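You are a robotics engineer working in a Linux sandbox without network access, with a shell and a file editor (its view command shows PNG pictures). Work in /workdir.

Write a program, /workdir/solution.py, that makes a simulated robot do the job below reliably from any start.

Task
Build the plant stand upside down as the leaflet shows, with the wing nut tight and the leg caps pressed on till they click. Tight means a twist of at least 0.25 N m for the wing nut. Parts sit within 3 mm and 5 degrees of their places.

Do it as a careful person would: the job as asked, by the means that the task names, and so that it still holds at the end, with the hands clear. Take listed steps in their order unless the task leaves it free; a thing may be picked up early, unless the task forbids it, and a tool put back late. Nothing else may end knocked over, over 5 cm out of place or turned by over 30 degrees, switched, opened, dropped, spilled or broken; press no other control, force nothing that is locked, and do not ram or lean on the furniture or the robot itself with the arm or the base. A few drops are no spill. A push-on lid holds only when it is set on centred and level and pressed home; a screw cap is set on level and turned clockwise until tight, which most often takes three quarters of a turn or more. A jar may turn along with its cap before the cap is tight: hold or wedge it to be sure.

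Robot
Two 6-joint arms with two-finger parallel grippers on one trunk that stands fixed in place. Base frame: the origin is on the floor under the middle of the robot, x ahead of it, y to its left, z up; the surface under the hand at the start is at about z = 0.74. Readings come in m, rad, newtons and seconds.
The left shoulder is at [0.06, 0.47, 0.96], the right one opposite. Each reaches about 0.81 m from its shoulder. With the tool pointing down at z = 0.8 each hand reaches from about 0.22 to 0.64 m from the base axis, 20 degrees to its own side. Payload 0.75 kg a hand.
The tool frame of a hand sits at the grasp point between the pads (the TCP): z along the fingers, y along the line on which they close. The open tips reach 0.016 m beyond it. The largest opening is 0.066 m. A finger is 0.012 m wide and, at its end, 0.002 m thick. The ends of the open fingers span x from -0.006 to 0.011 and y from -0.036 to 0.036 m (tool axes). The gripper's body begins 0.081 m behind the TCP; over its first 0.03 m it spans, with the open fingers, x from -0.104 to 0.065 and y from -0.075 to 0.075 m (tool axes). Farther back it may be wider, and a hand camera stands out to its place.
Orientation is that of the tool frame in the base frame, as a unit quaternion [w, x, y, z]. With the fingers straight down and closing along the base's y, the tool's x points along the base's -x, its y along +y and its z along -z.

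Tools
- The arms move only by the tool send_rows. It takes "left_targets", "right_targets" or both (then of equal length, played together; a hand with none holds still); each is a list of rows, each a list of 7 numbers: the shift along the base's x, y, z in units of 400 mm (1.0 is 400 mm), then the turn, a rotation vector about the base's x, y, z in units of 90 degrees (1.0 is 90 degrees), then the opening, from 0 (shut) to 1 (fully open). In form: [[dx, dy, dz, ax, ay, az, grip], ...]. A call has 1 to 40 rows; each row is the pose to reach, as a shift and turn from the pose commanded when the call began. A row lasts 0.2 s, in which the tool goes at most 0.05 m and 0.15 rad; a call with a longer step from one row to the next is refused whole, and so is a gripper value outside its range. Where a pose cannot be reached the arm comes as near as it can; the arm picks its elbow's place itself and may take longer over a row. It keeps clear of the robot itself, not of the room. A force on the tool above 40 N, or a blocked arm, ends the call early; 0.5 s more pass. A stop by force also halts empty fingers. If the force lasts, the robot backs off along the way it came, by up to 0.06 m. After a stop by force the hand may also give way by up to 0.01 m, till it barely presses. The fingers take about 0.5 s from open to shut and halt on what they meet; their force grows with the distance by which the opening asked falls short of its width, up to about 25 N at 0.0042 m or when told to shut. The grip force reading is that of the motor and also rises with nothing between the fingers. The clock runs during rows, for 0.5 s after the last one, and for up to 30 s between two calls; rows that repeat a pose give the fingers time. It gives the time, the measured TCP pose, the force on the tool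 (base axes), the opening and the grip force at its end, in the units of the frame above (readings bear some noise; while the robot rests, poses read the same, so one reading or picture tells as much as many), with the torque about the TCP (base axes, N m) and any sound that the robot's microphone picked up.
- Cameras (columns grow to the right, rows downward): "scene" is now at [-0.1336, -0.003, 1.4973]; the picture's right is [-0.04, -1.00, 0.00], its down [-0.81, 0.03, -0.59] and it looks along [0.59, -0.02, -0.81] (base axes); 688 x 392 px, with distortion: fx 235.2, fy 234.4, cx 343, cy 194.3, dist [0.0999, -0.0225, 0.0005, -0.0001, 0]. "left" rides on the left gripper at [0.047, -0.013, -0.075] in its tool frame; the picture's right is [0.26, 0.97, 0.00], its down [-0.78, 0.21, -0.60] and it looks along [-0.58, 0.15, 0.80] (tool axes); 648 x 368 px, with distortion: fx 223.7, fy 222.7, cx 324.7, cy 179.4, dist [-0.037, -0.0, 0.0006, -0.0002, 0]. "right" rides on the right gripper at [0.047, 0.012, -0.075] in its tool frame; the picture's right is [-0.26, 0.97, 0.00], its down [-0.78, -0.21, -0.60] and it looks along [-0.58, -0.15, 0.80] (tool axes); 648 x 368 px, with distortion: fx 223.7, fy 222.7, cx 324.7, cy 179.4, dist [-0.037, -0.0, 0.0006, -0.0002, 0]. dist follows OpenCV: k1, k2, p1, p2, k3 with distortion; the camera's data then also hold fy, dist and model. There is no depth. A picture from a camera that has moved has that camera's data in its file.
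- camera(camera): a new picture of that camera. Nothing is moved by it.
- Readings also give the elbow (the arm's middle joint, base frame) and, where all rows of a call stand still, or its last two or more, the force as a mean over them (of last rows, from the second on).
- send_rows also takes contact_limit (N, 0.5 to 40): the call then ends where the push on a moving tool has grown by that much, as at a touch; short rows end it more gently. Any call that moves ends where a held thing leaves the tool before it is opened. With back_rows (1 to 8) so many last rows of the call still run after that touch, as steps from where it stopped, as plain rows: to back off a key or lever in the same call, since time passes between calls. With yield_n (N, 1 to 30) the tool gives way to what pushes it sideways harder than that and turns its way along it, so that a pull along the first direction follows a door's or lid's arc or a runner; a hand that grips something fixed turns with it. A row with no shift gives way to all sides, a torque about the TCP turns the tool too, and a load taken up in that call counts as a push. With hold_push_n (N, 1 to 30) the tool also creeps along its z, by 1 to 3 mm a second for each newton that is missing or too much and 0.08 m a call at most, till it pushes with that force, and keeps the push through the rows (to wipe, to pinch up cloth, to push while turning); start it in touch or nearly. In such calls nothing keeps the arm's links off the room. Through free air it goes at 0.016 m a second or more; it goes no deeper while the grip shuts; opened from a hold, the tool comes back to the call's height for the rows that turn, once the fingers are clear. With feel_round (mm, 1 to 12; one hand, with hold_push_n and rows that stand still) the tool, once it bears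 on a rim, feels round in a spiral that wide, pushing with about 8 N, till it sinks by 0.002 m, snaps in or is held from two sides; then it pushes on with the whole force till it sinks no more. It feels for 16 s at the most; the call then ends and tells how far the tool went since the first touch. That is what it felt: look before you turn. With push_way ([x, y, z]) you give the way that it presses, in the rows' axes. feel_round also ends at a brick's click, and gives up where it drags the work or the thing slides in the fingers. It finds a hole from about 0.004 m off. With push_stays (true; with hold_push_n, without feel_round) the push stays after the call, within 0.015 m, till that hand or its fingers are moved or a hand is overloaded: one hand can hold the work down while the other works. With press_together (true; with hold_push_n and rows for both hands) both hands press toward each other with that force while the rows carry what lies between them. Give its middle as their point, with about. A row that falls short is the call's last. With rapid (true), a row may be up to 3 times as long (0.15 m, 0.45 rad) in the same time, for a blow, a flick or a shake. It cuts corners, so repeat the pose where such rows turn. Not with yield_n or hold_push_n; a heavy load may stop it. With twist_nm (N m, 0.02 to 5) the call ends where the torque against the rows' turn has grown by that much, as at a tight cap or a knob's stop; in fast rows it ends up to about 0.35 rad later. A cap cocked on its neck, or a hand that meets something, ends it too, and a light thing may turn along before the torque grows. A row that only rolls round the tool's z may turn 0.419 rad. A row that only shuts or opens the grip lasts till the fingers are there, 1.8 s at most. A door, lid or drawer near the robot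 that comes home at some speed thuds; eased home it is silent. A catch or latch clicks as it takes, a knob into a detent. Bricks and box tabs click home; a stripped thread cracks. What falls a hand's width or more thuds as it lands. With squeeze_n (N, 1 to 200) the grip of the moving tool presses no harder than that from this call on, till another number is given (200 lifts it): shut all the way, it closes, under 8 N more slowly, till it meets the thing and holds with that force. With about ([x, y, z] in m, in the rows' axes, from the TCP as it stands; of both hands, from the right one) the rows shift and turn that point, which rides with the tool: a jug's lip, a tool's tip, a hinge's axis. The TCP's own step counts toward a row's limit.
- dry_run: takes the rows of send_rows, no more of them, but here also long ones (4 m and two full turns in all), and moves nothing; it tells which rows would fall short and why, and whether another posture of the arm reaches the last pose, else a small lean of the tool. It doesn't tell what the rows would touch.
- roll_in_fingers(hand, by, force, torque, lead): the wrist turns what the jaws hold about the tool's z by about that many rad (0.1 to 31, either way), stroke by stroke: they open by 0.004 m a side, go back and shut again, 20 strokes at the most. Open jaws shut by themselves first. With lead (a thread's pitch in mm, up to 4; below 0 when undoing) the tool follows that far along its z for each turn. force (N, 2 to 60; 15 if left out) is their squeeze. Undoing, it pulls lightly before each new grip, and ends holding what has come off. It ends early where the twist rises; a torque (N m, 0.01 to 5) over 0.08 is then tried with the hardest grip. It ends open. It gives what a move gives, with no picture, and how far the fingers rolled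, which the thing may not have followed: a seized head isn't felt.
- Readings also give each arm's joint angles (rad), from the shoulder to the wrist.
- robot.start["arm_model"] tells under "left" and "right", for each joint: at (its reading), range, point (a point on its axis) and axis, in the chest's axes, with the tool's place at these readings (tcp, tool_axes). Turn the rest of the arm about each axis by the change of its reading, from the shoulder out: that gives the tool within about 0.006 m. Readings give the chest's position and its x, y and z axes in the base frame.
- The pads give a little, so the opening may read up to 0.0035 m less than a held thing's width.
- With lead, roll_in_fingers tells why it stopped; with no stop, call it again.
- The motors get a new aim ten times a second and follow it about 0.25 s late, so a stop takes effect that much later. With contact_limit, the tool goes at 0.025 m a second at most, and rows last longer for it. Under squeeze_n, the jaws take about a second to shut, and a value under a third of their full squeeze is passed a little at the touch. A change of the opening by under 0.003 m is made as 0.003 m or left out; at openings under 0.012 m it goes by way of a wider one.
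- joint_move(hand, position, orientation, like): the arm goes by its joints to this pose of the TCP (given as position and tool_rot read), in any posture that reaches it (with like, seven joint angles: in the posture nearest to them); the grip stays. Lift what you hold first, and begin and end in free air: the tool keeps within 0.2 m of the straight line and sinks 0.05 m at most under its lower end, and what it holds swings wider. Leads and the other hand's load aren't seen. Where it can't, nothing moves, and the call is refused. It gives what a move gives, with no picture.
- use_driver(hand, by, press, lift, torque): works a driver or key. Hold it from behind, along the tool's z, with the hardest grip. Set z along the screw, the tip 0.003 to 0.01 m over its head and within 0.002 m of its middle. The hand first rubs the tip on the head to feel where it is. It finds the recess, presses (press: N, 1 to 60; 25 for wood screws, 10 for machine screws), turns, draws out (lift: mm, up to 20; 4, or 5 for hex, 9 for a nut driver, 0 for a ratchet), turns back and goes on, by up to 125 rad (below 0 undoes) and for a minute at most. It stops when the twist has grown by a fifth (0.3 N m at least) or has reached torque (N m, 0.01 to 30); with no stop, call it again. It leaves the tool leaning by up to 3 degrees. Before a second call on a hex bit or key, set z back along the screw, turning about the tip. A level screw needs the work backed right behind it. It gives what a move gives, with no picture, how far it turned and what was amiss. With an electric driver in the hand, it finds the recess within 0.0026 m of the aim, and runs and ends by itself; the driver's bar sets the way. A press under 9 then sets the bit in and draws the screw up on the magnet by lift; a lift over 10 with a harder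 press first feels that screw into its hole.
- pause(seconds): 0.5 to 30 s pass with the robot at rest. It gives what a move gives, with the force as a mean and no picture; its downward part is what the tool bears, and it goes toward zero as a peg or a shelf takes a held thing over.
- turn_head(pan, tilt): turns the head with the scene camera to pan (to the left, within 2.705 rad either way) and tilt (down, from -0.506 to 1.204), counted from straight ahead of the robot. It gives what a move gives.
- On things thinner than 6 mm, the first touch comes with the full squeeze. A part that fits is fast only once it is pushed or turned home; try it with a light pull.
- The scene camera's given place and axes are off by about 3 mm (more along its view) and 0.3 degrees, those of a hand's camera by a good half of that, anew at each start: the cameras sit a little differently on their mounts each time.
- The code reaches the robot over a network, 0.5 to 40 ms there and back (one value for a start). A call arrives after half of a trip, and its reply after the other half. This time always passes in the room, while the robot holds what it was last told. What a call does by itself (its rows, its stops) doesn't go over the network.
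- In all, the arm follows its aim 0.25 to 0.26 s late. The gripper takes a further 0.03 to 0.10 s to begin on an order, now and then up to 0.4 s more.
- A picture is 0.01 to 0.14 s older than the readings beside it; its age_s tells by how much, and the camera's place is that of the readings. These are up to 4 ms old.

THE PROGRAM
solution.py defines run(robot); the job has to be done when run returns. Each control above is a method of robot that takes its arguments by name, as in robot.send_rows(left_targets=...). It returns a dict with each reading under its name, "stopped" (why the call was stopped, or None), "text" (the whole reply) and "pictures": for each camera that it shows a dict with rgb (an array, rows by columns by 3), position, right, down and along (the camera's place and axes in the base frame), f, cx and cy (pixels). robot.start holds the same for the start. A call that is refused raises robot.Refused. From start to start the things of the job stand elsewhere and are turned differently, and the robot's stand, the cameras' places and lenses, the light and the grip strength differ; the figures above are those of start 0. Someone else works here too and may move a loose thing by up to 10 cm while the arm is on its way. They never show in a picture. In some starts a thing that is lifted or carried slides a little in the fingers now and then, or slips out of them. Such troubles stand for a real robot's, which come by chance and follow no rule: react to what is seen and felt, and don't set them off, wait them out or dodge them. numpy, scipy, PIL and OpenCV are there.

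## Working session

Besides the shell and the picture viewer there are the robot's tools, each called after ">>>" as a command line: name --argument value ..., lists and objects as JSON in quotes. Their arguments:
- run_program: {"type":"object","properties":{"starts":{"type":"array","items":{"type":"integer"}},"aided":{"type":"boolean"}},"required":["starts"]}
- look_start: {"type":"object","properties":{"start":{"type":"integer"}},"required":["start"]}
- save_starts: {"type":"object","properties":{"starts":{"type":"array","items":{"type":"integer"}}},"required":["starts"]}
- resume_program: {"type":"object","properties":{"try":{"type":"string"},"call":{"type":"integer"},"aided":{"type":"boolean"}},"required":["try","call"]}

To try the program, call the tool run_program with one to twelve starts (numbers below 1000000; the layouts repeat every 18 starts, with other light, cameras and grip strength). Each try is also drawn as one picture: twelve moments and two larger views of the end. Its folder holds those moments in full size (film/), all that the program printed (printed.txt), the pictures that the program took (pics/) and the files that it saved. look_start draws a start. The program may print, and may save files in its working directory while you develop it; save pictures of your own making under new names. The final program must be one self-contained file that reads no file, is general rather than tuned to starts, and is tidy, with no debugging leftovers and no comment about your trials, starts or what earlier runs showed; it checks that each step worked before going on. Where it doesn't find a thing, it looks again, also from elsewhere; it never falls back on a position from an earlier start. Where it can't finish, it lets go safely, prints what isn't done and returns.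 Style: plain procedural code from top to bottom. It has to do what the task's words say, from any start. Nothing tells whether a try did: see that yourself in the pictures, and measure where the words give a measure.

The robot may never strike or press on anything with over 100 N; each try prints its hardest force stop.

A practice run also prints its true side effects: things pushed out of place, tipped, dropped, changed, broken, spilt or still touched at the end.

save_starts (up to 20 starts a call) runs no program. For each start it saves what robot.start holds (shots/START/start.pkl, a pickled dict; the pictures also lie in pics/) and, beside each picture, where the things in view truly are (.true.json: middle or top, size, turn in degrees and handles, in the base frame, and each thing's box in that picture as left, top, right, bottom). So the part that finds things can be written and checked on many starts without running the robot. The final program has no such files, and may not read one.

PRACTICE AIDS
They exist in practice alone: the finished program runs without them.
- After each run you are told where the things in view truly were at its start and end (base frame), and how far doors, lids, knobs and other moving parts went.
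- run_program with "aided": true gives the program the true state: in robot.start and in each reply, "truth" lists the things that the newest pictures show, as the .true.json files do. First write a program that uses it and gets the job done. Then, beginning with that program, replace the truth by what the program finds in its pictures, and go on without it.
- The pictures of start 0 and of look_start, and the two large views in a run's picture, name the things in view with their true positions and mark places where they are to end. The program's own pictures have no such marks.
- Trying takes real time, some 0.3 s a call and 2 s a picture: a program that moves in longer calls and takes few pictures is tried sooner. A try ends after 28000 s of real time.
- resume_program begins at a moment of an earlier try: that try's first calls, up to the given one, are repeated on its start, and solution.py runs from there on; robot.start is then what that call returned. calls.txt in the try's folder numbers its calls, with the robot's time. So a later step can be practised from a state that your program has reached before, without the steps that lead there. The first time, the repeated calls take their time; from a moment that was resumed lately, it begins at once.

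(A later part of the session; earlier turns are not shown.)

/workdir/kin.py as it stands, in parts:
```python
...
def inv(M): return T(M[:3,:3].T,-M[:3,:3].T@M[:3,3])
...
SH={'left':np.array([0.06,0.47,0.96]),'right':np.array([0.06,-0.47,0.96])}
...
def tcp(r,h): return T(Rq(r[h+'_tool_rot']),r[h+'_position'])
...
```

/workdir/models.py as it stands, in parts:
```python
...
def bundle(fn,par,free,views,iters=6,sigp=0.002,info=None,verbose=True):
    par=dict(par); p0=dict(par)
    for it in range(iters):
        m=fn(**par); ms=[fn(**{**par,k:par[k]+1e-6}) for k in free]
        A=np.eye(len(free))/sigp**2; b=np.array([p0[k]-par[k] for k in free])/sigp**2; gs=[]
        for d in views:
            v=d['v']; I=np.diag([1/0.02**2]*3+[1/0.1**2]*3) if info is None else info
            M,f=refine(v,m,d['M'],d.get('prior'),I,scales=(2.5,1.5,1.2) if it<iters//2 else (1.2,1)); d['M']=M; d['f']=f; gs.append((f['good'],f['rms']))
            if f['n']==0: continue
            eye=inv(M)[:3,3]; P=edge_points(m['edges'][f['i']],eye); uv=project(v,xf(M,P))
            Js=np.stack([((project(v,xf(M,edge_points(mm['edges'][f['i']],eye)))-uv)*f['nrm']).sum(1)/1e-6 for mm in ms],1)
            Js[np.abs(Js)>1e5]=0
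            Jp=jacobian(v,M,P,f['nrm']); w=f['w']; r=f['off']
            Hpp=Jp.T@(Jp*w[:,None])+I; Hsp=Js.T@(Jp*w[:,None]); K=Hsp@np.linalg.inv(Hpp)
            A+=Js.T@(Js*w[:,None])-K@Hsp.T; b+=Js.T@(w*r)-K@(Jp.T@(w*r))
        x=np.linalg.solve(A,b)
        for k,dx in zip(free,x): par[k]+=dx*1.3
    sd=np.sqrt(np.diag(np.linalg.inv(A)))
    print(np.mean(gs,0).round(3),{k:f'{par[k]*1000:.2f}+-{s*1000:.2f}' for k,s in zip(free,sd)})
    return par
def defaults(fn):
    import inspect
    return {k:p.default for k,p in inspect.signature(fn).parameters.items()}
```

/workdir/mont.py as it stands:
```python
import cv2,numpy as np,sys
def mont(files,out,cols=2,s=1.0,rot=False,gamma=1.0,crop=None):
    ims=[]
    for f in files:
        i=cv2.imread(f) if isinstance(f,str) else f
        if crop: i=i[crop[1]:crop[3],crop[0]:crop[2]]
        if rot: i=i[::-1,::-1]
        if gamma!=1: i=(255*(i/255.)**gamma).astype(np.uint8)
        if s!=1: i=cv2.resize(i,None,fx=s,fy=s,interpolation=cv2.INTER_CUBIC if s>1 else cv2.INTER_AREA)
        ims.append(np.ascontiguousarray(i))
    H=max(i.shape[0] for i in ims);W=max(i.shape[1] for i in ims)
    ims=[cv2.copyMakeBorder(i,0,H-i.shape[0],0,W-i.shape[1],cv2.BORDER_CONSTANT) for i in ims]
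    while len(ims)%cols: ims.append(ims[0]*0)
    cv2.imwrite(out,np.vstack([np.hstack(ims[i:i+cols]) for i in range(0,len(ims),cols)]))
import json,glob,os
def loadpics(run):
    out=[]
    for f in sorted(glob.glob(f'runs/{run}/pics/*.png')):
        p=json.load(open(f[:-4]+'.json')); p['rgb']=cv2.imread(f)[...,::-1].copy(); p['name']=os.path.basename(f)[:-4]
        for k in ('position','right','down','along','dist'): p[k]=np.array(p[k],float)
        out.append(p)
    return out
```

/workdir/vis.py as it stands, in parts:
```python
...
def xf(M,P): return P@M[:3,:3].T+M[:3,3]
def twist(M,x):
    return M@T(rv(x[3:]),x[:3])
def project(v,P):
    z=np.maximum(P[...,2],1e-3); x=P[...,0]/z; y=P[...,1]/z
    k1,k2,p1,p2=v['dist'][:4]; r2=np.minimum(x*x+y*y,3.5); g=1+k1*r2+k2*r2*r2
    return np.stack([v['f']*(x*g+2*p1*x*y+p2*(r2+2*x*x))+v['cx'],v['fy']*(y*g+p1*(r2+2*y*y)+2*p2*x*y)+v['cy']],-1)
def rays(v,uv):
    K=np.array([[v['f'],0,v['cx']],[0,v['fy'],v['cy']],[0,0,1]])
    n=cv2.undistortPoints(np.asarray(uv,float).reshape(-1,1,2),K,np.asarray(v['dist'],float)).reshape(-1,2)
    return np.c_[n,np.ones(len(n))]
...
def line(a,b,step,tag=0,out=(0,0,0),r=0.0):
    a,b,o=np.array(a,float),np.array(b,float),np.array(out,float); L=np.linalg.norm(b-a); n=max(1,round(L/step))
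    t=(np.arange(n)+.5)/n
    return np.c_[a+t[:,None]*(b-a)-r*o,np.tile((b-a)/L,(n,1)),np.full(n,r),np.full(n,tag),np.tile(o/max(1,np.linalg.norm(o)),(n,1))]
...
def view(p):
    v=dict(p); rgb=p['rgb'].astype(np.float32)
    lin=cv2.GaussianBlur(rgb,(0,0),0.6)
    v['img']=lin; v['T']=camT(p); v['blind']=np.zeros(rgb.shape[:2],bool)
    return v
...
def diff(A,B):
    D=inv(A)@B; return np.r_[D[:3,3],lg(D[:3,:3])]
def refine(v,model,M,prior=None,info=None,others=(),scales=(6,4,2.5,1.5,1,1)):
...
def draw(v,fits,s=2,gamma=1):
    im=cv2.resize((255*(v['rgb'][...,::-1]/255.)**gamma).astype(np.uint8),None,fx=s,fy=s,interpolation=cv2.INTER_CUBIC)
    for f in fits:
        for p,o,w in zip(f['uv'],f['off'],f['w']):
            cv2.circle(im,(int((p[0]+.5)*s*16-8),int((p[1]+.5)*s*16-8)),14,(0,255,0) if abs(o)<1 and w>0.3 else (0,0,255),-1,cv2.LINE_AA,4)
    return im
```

View /workdir/v/a.png

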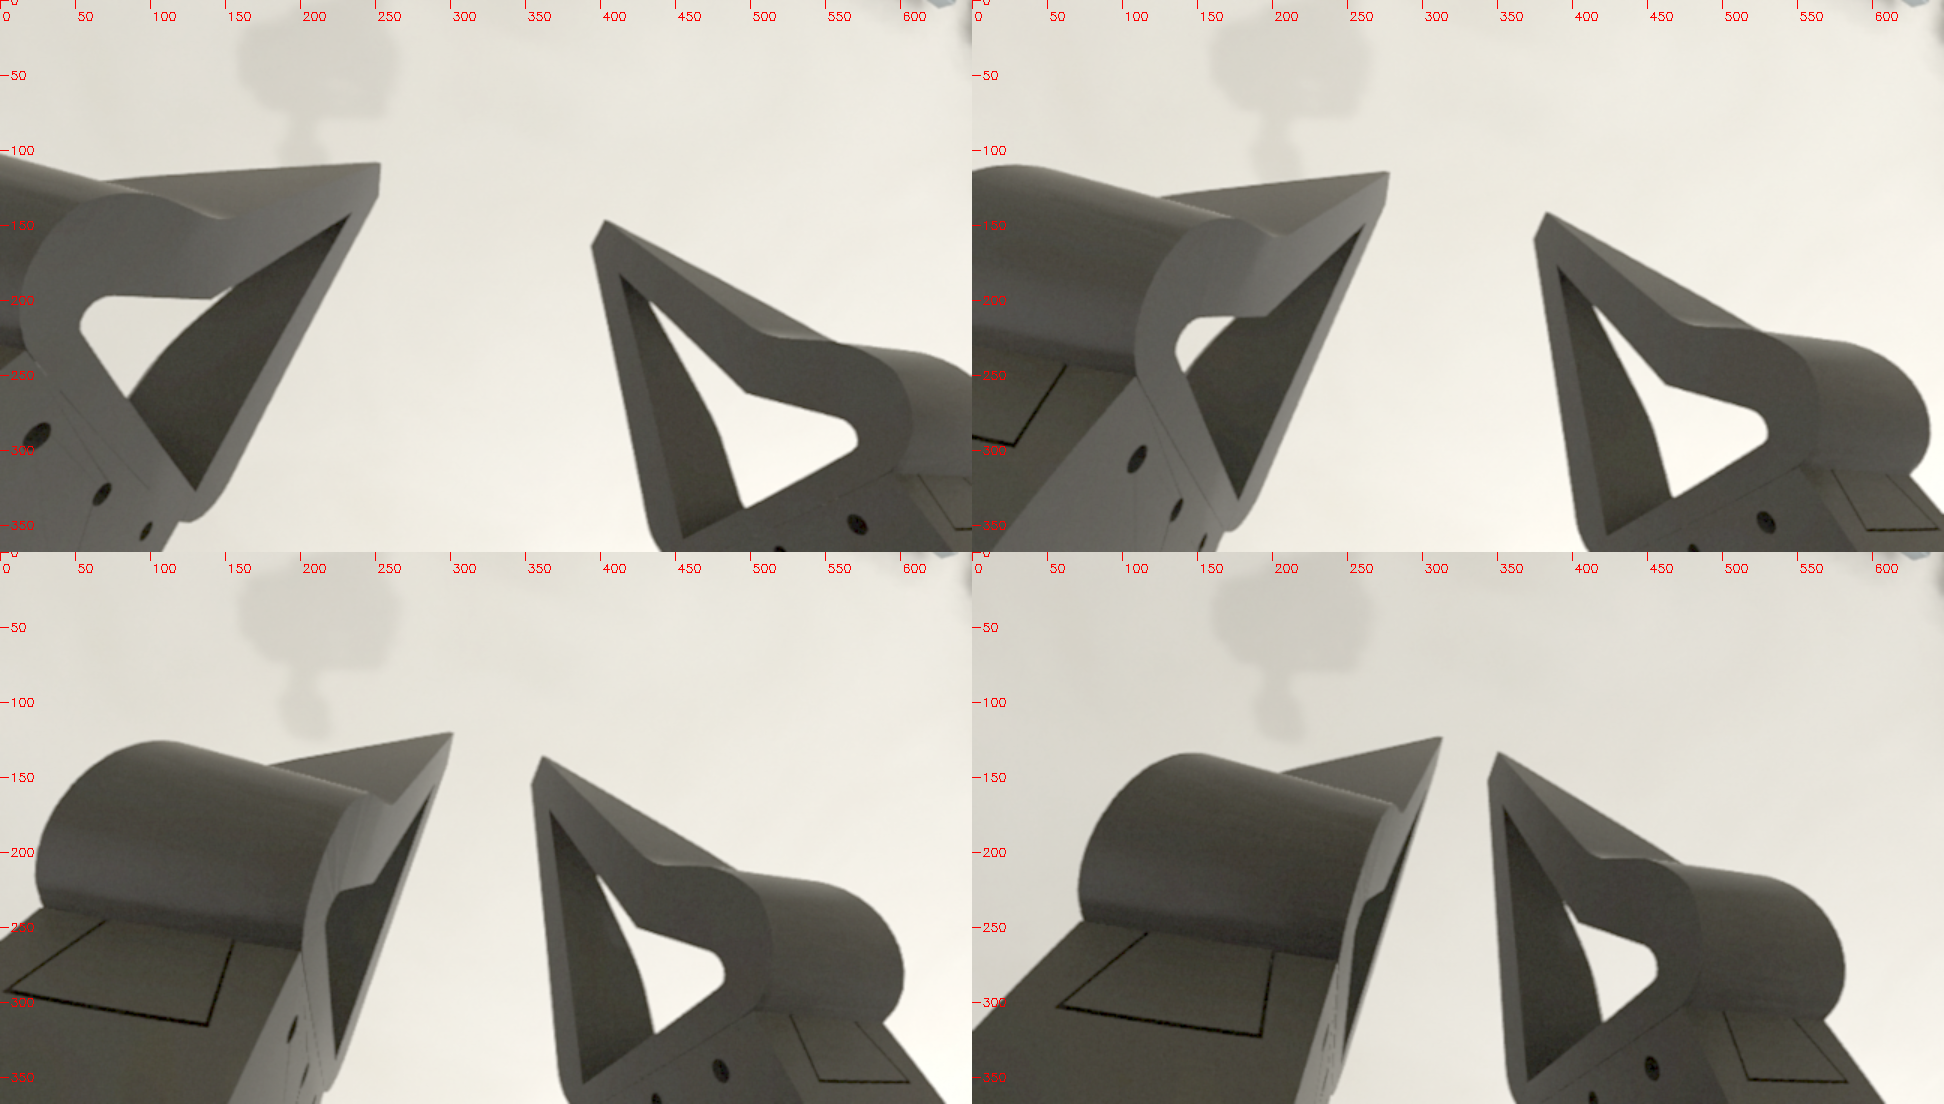

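```bash
cd /workdir && cat > t10.py <<'E'
from models import *
from mont import *
from scipy.optimize import least_squares
np.set_printoptions(precision=4,suppress=True,linewidth=200)
X=pickle.load(open('X.pkl','rb'))
S=[pickle.load(open(f'shots/{s}/start.pkl','rb')) for s in range(18)]
v=S[0]['pictures']['left']
def tri(a,b):
    r=rays(v,[a,b])@X['left'][:3,:3].T; o=np.array([X['left'][:3,3]]*2); r[0,1]*=-1;o[0,1]*=-1
    t=np.linalg.lstsq(np.c_[r[0],-r[1]],o[1]-o[0],rcond=None)[0]; return (o[0]+t[0]*r[0]+o[1]+t[1]*r[1])/2
def plane(a,b,mir):
    r=rays(v,[a,b])@X['left'][:3,:3].T; o=X['left'][:3,3].copy()
    if mir: r[:,1]*=-1;o[1]*=-1
    n=np.cross(r[0],r[1]); return n,n@o
def at(p1,p2,z): return np.linalg.solve([p1[0],p2[0],[0,0,1]],[p1[1],p2[1],z])
A=tri((252.5,109.2),(403.3,146.7));B=tri((253.3,126.7),(395,163.3))
C=at(plane((252.5,109.2),(66.7,120),1),plane((403.3,146.7),(521,221.7),0),-0.022)
D=at(plane((252.5,129),(150,322),1),plane((395,163.3),(432,350),0),-0.04)
print(A,B,C,D)
def fingers(ax=A[0],ay=A[1],az=A[2],bx=B[0],by=B[1],bz=B[2],cx=C[0],cy=C[1],dx=D[0],dy=D[1],op=0.066):
    A=np.array([ax,ay,az]);B=np.array([bx,by,bz]);C=np.array([cx,cy,-0.022]);D=np.array([dx,dy,-0.04]);o=np.array([0,op/2-0.033,0])
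    F=np.vstack([line(A+o,C+o,np.linalg.norm(A-C)/24,1),line(A+o,B+o,np.linalg.norm(A-B)/6,2),line(B+o,D+o,np.linalg.norm(B-D)/30,3)])
    G=F.copy(); G[:,[1,4]]*=-1
    return dict(edges=np.vstack([F,G]),solids=[])
views=[]
I=np.diag([1/0.0015**2]*3+[1/0.003**2]*3)
for d in S:
    for h in SH:
        vv=view(d['pictures'][h]); M0=inv(inv(tcp(d,h))@vv['T'])
        M,f=refine(vv,fingers(),M0,M0,I,scales=(8,6,4,2.5,1.5)); views.append(dict(v=vv,M=M,prior=M0,h=h))
par=defaults(fingers)
free=[k for k in par if k!='op']
for it in range(4): par=bundle(fingers,par,free,views,iters=8,info=I,sigp=0.01)
for h in SH:
    dd=np.array([diff(d['prior'],d['M']) for d in views if d['h']==h]); print(h,dd.mean(0),dd.std(0))
    dd=np.array([diff(inv(X[h]),d['M']) for d in views if d['h']==h]); print(' vs nominal',dd.mean(0),dd.std(0))
print([round(d['f']['good'],2) for d in views])
mont([draw(d['v'],[d['f']],2,0.5) for d in views[:4]],'v/a.png',2,0.75)
pickle.dump(par,open('fing.pkl','wb'))
E
python t10.py
```

```text
[0.0118 0.0317 0.0088] [0.0055 0.0302 0.0057] [-0.0519  0.2753 -0.022 ] [-0.0146  0.0363 -0.04  ]
[0.755 0.195] {'ax': '12.38+-0.71', 'ay': '32.15+-0.58', 'az': '10.49+-1.64', 'bx': '2.01+-0.87', 'by': '32.19+-0.57', 'bz': '10.65+-1.61', 'cx': '-52.60+-2.85', 'cy': '272.60+-9.21', 'dx': '-16.57+-1.42', 'dy': '37.40+-0.72'}
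[0.755 0.191] {'ax': '11.95+-0.70', 'ay': '32.62+-0.58', 'az': '12.18+-1.61', 'bx': '1.34+-0.86', 'by': '32.67+-0.57', 'bz': '12.41+-1.58', 'cx': '-52.76+-2.85', 'cy': '271.19+-9.09', 'dx': '-18.05+-1.40', 'dy': '38.13+-0.72'}
[0.76  0.203] {'ax': '10.59+-0.69', 'ay': '33.84+-0.57', 'az': '15.98+-1.60', 'bx': '-0.40+-0.85', 'by': '33.87+-0.56', 'bz': '16.16+-1.57', 'cx': '-52.10+-2.80', 'cy': '269.00+-8.92', 'dx': '-21.19+-1.39', 'dy': '39.73+-0.71'}
[0.76  0.197] {'ax': '9.02+-0.70', 'ay': '35.22+-0.58', 'az': '20.16+-1.61', 'bx': '-2.40+-0.86', 'by': '35.25+-0.56', 'bz': '20.35+-1.58', 'cx': '-50.93+-2.77', 'cy': '266.00+-8.80', 'dx': '-24.63+-1.39', 'dy': '41.49+-0.71'}
left [-0.0026  0.001   0.0022  0.0012  0.0005 -0.0011] [0.0018 0.0016 0.0019 0.0014 0.0012 0.0024]
 vs nominal [-0.0026  0.001   0.0022  0.0012  0.0005 -0.0011] [0.0015 0.0012 0.0019 0.0015 0.0011 0.0022]
right [-0.0015 -0.0003  0.0017  0.0002 -0.     -0.0002] [0.0014 0.001  0.0018 0.0013 0.0013 0.0026]
 vs nominal [-0.0015 -0.0003  0.0017  0.0002 -0.     -0.0002] [0.0014 0.0011 0.0017 0.0015 0.0018 0.0024]
[np.float64(0.73), np.float64(0.72), np.float64(0.79), np.float64(0.75), np.float64(0.78), np.float64(0.67), np.float64(0.81), np.float64(0.73), np.float64(0.73), np.float64(0.75), np.float64(0.79), np.float64(0.76), np.float64(0.77), np.float64(0.73), np.float64(0.79), np.float64(0.76), np.float64(0.75), np.float64(0.79), np.float64(0.81), np.float64(0.78), np.float64(0.76), np.float64(0.78), np.float64(0.73), np.float64(0.72), np.float64(0.78), np.float64(0.79), np.float64(0.76), np.float64(0.77), np.float64(0.77), np.float64(0.79), np.float64(0.73), np.float64(0.72), np.float64(0.74), np.float64(0.79), np.float64(0.77), np.float64(0.76)]
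```

View /workdir/v/a.png

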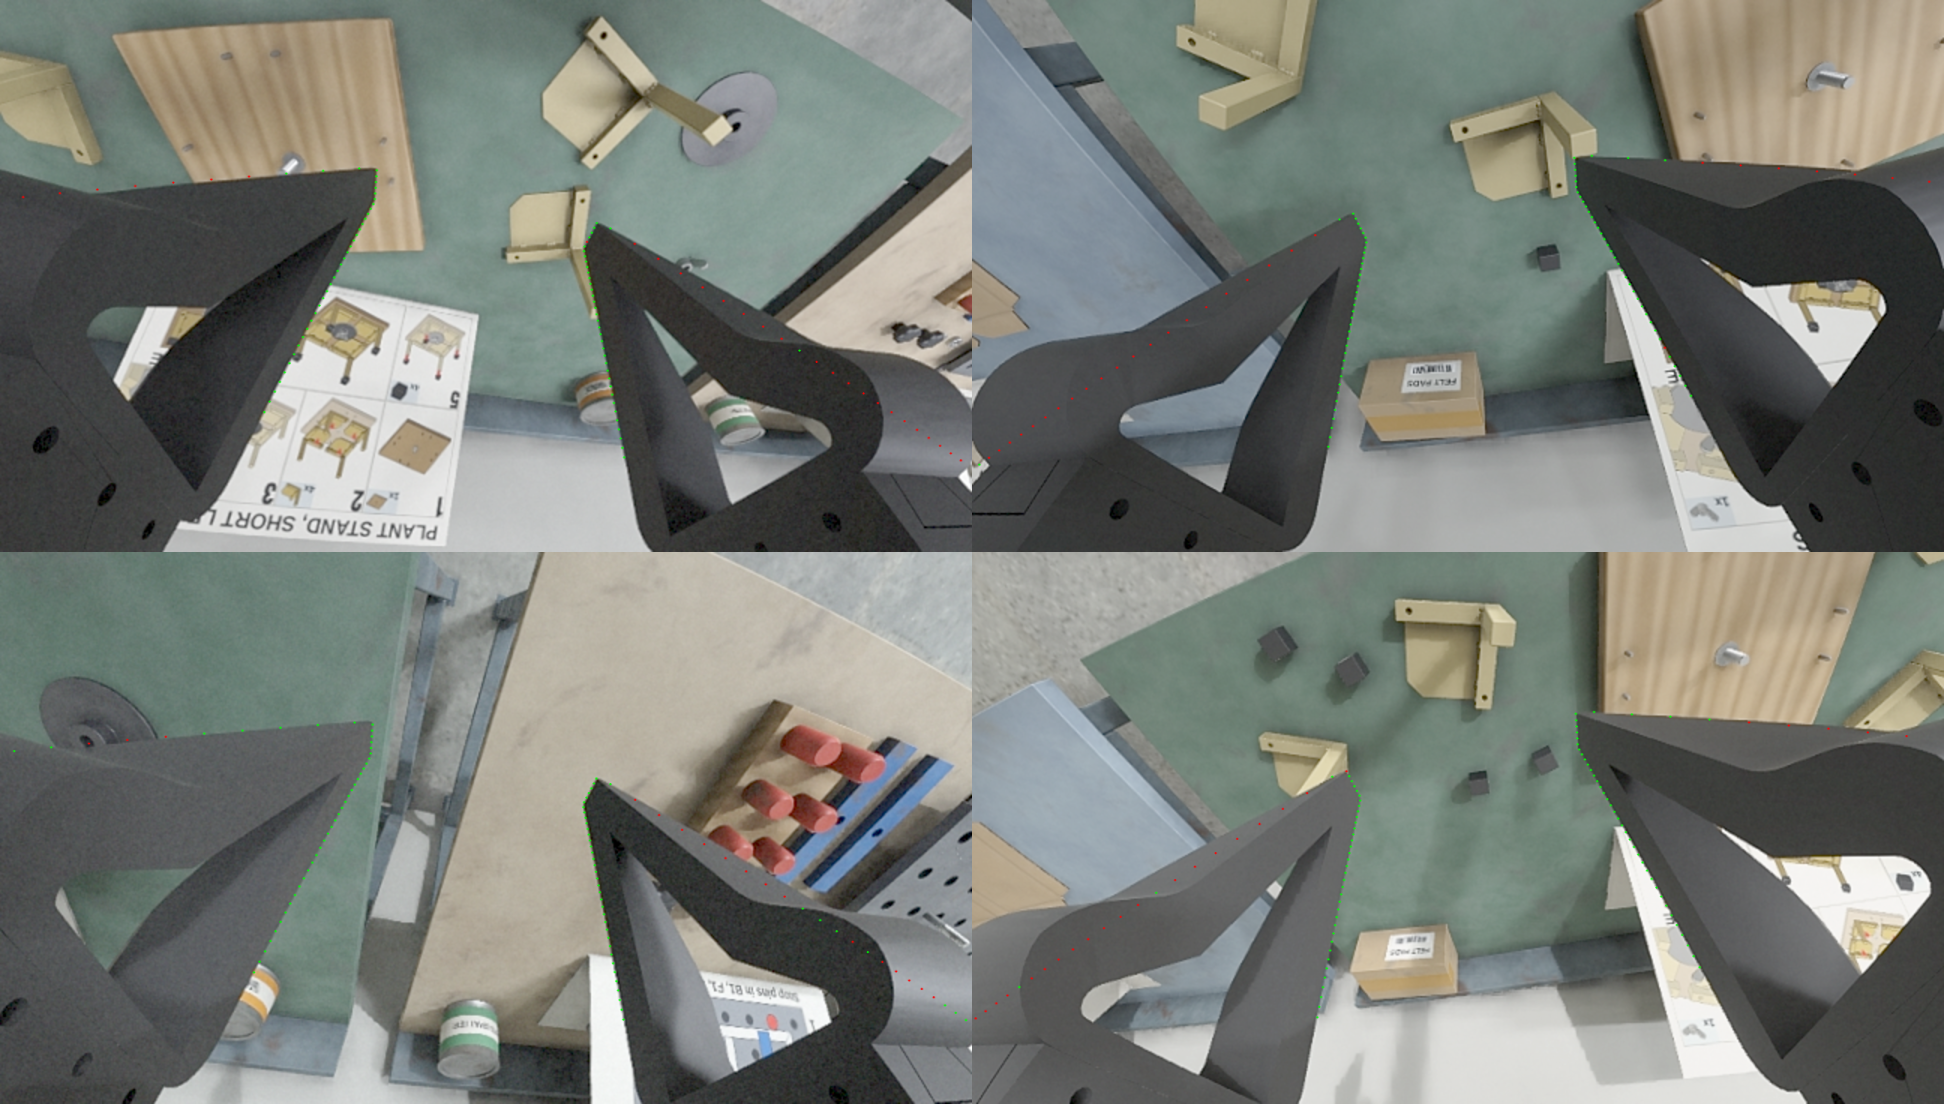

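```bash
cd /workdir && sed -i 's|b+=Js.T@(w\*r)-K@(Jp.T@(w\*r))|b+=Js.T@(w*r)-K@(Jp.T@(w*r)-(I@diff(d["prior"],M) if "prior" in d else 0))|' models.py && cat > t10.py <<'E'
from models import *
from mont import *
np.set_printoptions(precision=4,suppress=True,linewidth=200)
X=pickle.load(open('X.pkl','rb'))
S=[pickle.load(open(f'shots/{s}/start.pkl','rb')) for s in range(18)]
v=S[0]['pictures']['left']
def plane(a,b,mir):
    r=rays(v,[a,b])@X['left'][:3,:3].T; o=X['left'][:3,3].copy()
    if mir: r[:,1]*=-1;o[1]*=-1
    n=np.cross(r[0],r[1]); return n,n@o
p1,p2=plane((252.5,109.2),(66.7,120),1),plane((403.3,146.7),(521,221.7),0)
d=np.cross(p1[0],p2[0]); d/=d[1]; print(d)
# far finger only, several guesses
def fingers(ax=0.0114,az=0.0135,bx=0.0008,bz=0.0137,cx=0.0114,cz=-0.01,dx=-0.019,dy=0.0385,op=0.066):
    A=np.array([ax,0.033,az]);B=np.array([bx,0.033,bz]);C=np.array([cx,0.053,cz]);D=np.array([dx,dy,-0.04]);o=np.array([0,op/2-0.033,0])
    F=np.vstack([line(A+o,C+o,np.linalg.norm(A-C)/24,1),line(A+o,B+o,np.linalg.norm(A-B)/6,2),line(B+o,D+o,np.linalg.norm(B-D)/30,3)])
    G=F.copy(); G[:,[1,4]]*=-1
    return dict(edges=np.vstack([F,G]),solids=[])
Q=loadpics('005_start5')[3:]
I=np.diag([1/0.0015**2]*3+[1/0.003**2]*3)
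# direction of the top edge from its vanishing point over the openings
for h,ids in (('left',range(36,41)),('right',range(41,46))):
    for side in (0,1):
        N=[]
        for i in ids:
            g=cv2.cvtColor(Q[i]['rgb'],cv2.COLOR_RGB2GRAY).astype(float); thr=(np.percentile(g,90)+np.percentile(g[250:],20))/2
            top=np.array([np.argmax(g[60:,x]<thr)+60 for x in range(648)],float)
            for x in range(648):
                y=int(top[x]); 
                if y>61: top[x]=y-1+(g[y-1,x]-thr)/(g[y-1,x]-g[y,x]+1e-9)
            op=[1,.7,.4,.25,0][i-ids[0]]*0.066
            sg=1 if side else -1
            a=project(Q[i],xf(inv(X[h]),np.array([[0.0114,sg*op/2,0.0135]])))[0]
            xs=(a[0]+sg*np.arange(12,90)).astype(int)
            r=rays(Q[i],np.c_[xs,top[xs]])@X[h][:3,:3].T
            n=np.linalg.svd(r)[2][-1]; N.append(n)
        U,s,V=np.linalg.svd(np.array(N)); print(h,side,V[-1]/V[-1][1],s)
E
python t10.py
```

```text
[-0.2614  1.     -0.1276]
left 0 [-0.4041  1.      2.1348] [2.2246 0.2257 0.0033]
left 1 [ 0.4574  1.     -2.2648] [2.2338 0.1006 0.0004]
right 0 [-0.466   1.      2.2967] [2.2334 0.1086 0.0016]
right 1 [ 0.4422  1.     -2.2451] [2.2251 0.2211 0.0014]
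```

```bash
cd /workdir && python - <<'E'
s=open('t10.py').read()
s=s[:s.index('# direction')].replace('cx=0.0114,cz=-0.01','cx=0.0204,cz=-0.0315')
s+='''
views=[]
for d in S:
    for h in SH:
        vv=view(d['pictures'][h]); M0=inv(X[h])
        M,f=refine(vv,fingers(),M0,M0,I,scales=(8,6,4,2.5,1.5)); views.append(dict(v=vv,M=M,prior=M0,h=h))
par=defaults(fingers)
free=[k for k in par if k!='op']
for it in range(3): par=bundle(fingers,par,free,views,iters=8,info=I,sigp=0.01)
for h in SH:
    dd=np.array([diff(inv(X[h]),d['M']) for d in views if d['h']==h]); print(' vs nominal',dd.mean(0),dd.std(0))
print(np.round([d['f']['good'] for d in views],2))
fs=[]
for h,ids in (('left',range(36,41)),('right',range(41,46))):
    for i,g in zip(ids,[1,.7,.4,.25,0]):
        vv=view(Q[i]); best=[]
        for op in g*0.066+np.arange(-6,7)*0.0005:
            M,f=refine(vv,fingers(**{**par,'op':op}),inv(X[h]),inv(X[h]),I); best.append((round(op,4),round(f['good'],2),round(f['rms'],2),diff(inv(X[h]),M)*1000))
        print(h,g,best[6]); 
        M,f=refine(vv,fingers(**{**par,'op':g*.066}),inv(X[h]),inv(X[h]),I); fs.append(draw(vv,[f],2,0.5))
mont([draw(d['v'],[d['f']],2,0.5) for d in views[:2]]+[fs[2],fs[8]],'v/a.png',2,0.6)
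pickle.dump(par,open('fing.pkl','wb'))
'''
open('t10.py','w').write(s)
E
python t10.py
```

```text
[-0.2614  1.     -0.1276]
[0.985 0.18 ] {'ax': '9.20+-0.25', 'az': '16.04+-0.26', 'bx': '-1.19+-0.25', 'bz': '15.91+-0.26', 'cx': '18.44+-0.39', 'cz': '-30.18+-0.97', 'dx': '-20.54+-0.32', 'dy': '38.14+-0.09'}
[0.986 0.181] {'ax': '9.19+-0.25', 'az': '16.05+-0.26', 'bx': '-1.19+-0.25', 'bz': '15.92+-0.26', 'cx': '18.45+-0.39', 'cz': '-30.20+-0.97', 'dx': '-20.55+-0.32', 'dy': '38.14+-0.10'}
[0.985 0.18 ] {'ax': '9.19+-0.25', 'az': '16.04+-0.26', 'bx': '-1.19+-0.25', 'bz': '15.92+-0.26', 'cx': '18.45+-0.39', 'cz': '-30.20+-0.97', 'dx': '-20.56+-0.32', 'dy': '38.14+-0.10'}
 vs nominal [-0.0005  0.0002  0.0003  0.     -0.0002  0.0028] [0.0013 0.0011 0.0018 0.0011 0.0014 0.002 ]
 vs nominal [ 0.0005  0.0006 -0.0003  0.0021  0.0002 -0.0016] [0.0012 0.0011 0.0016 0.001  0.0017 0.0017]
[0.98 0.98 0.98 0.98 0.93 0.94 0.99 1.   1.   0.98 1.   1.   0.99 0.92 0.98 1.   0.99 0.97 0.98 0.98 0.99 0.99 1.   0.99 0.98 0.98 0.98 0.99 1.   1.   0.99 0.98 1.   1.   1.   0.99]
left 1 (np.float64(0.066), np.float64(1.0), np.float64(0.14), array([ 1.404 ,  0.714 , -2.3425, -0.265 , -1.3315,  3.0979]))
left 0.7 (np.float64(0.0462), np.float64(1.0), np.float64(0.14), array([ 1.3121,  0.7424, -1.997 , -1.2516, -3.1756,  4.228 ]))
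left 0.4 (np.float64(0.0264), np.float64(1.0), np.float64(0.26), array([ 1.0014,  0.8344, -0.9556, -2.2567, -3.6028,  5.8695]))
left 0.25 (np.float64(0.0165), np.float64(1.0), np.float64(0.32), array([ 0.9189,  0.7933, -0.6886, -3.8472, -3.5318,  4.8015]))
left 0 (np.float64(0.0), np.float64(0.42), np.float64(0.2), array([ 0.3216,  0.6417, -0.1676, -1.3325, -3.4804,  0.2853]))
right 1 (np.float64(0.066), np.float64(1.0), np.float64(0.13), array([-1.1367,  0.7303,  1.1757,  0.7956, -0.118 , -2.0715]))
right 0.7 (np.float64(0.0462), np.float64(1.0), np.float64(0.13), array([-1.2206,  0.6995,  1.4841,  1.2211, -1.6439, -3.1005]))
right 0.4 (np.float64(0.0264), np.float64(1.0), np.float64(0.24), array([-1.4525,  0.6242,  2.2569,  1.7796, -2.7746, -5.2621]))
right 0.25 (np.float64(0.0165), np.float64(1.0), np.float64(0.27), array([-1.6624,  0.5658,  2.8635,  2.8724, -3.3168, -4.6806]))
right 0 (np.float64(0.0), np.float64(0.54), np.float64(0.34), array([-0.2429,  1.4183, -1.4405,  2.6646, -1.3625, -2.2092]))
```

View /workdir/v/a.png

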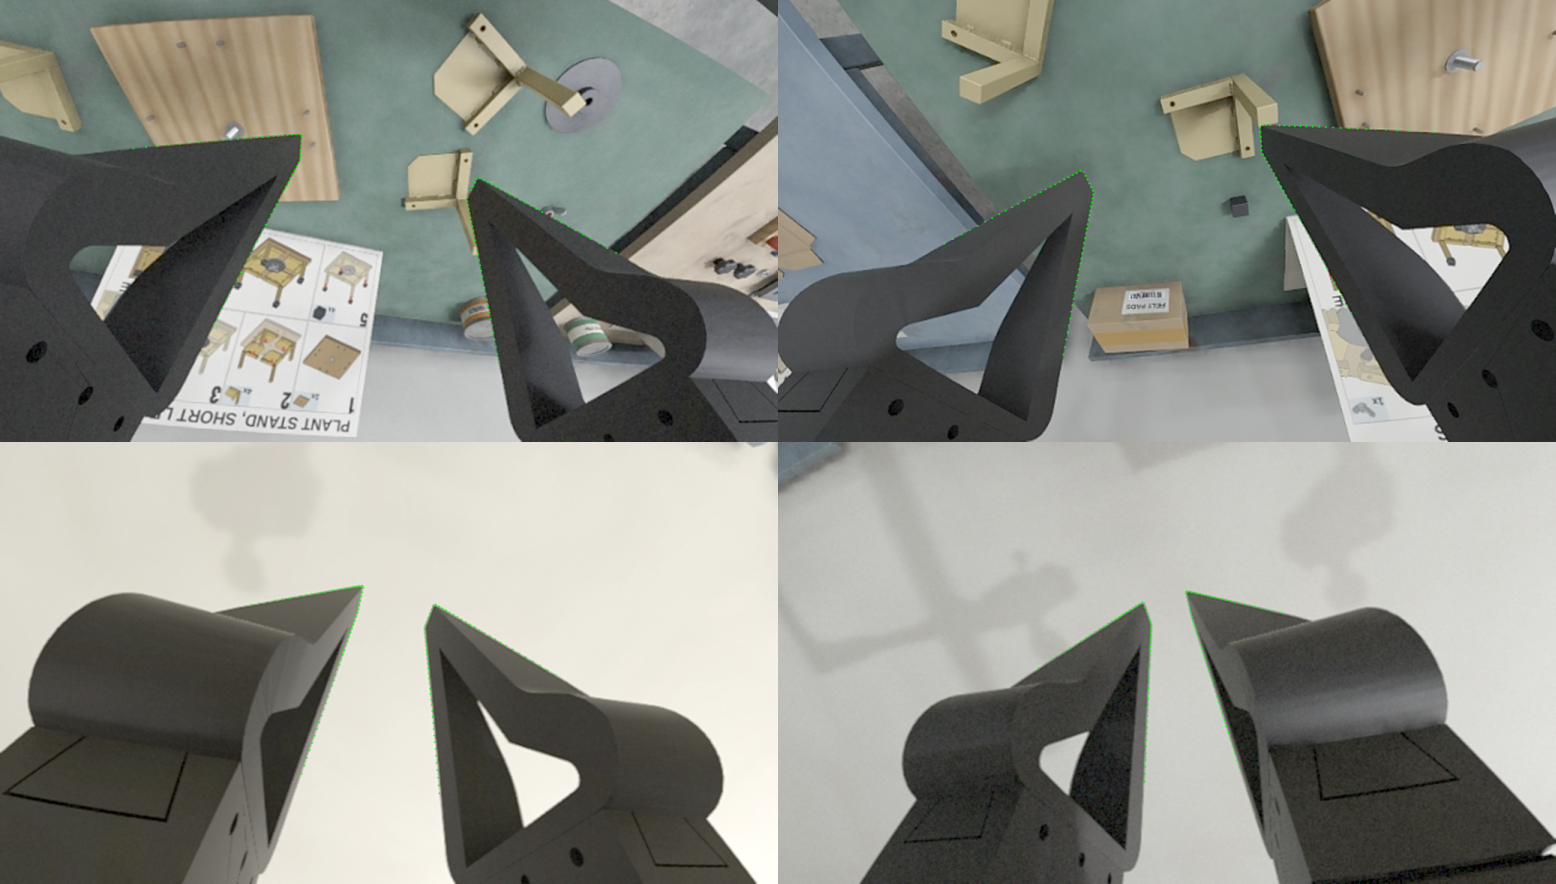

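```bash
cd /workdir && cat > t11.py <<'E'
from models import *
from mont import *
from scipy.optimize import minimize
np.set_printoptions(precision=4,suppress=True,linewidth=200)
X=pickle.load(open('X.pkl','rb'))
Q=loadpics('005_start5')[3:]
off={'left':np.array([1.4,0.7,-2.3,-0.3,-1.3,3.1])/1000,'right':np.array([-1.1,0.7,1.2,0.8,-0.1,-2.1])/1000}
data=[]
for h,ids in (('left',range(36,41)),('right',range(41,46))):
    for i,g in zip(ids,[1,.7,.4,.25,0]):
        im=cv2.cvtColor(Q[i]['rgb'],cv2.COLOR_RGB2GRAY); m=(im<95).astype(np.uint8); m[:85]=0
        data.append((Q[i],twist(inv(X[h]),off[h]),g*0.066,m>0))
def mask(p,v,M,op):
    x0,z0,r,y0,y1,bx,bz,by,dx,dz,dy=p
    a=np.radians(np.arange(0,360,30))
    tip=[(0.0092,0,0.016),(-0.0012,0,0.016),(0.0215,0.0267,-0.0456),(dx,dy,dz),(dx,by,dz),(x0,y0,z0)]
    kn=[(x0+r*np.cos(t),y,z0+r*np.sin(t)) for t in a for y in (y0,y1)]+[(dx,dy,dz),(bx,by,bz)]
    m=np.zeros((368,648),np.uint8)
    for P in (tip,kn):
        for s in (1,-1):
            uv=project(v,xf(M,(np.array(P)+[0,op/2,0])*[1,s,1]))
            cv2.fillConvexPoly(m,cv2.convexHull(np.clip(uv*8,-16000,16000).astype(np.int32)),1,shift=3)
    return m>0
def cost(p):
    c=0
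    for v,M,op,s in data:
        m=mask(p,v,M,op); c+=10*(s&~m)[:330].sum()+(m&~s)[:330].sum()+(s&~m)[330:].sum()
    return c
best=None
for p0 in ([0.02,-0.04,0.012,0.005,0.028,0.02,-0.07,0.03,-0.027,-0.06,0.007],[0.025,-0.035,0.01,0.005,0.025,0.02,-0.07,0.03,-0.027,-0.06,0.007]):
    p0=np.array(p0)
    for k in range(3):
        r=minimize(cost,p0,method='Nelder-Mead',options=dict(initial_simplex=np.vstack([p0,p0+0.003*np.eye(11)]),maxfev=900)); p0=r.x
    print(r.fun,r.x)
    if best is None or r.fun<best.fun: best=r
ims=[]
for v,M,op,s in data[:6]:
    im=v['rgb'][...,::-1].copy(); m=mask(best.x,v,M,op); im[m,2]=200; ims.append(im)
mont(ims,'v/a.png',2,1)
E
time python t11.py
```

```text
71496.0 [ 0.0201 -0.0493  0.0078  0.004   0.0262  0.013  -0.0779  0.0272 -0.0276 -0.0669  0.0069]
87641.0 [ 0.0081 -0.0513  0.0204  0.0051  0.0249  0.0119 -0.0855  0.0246 -0.029  -0.0618  0.0079]
real	0m13.792s
user	0m13.934s
sys	0m0.040s
```

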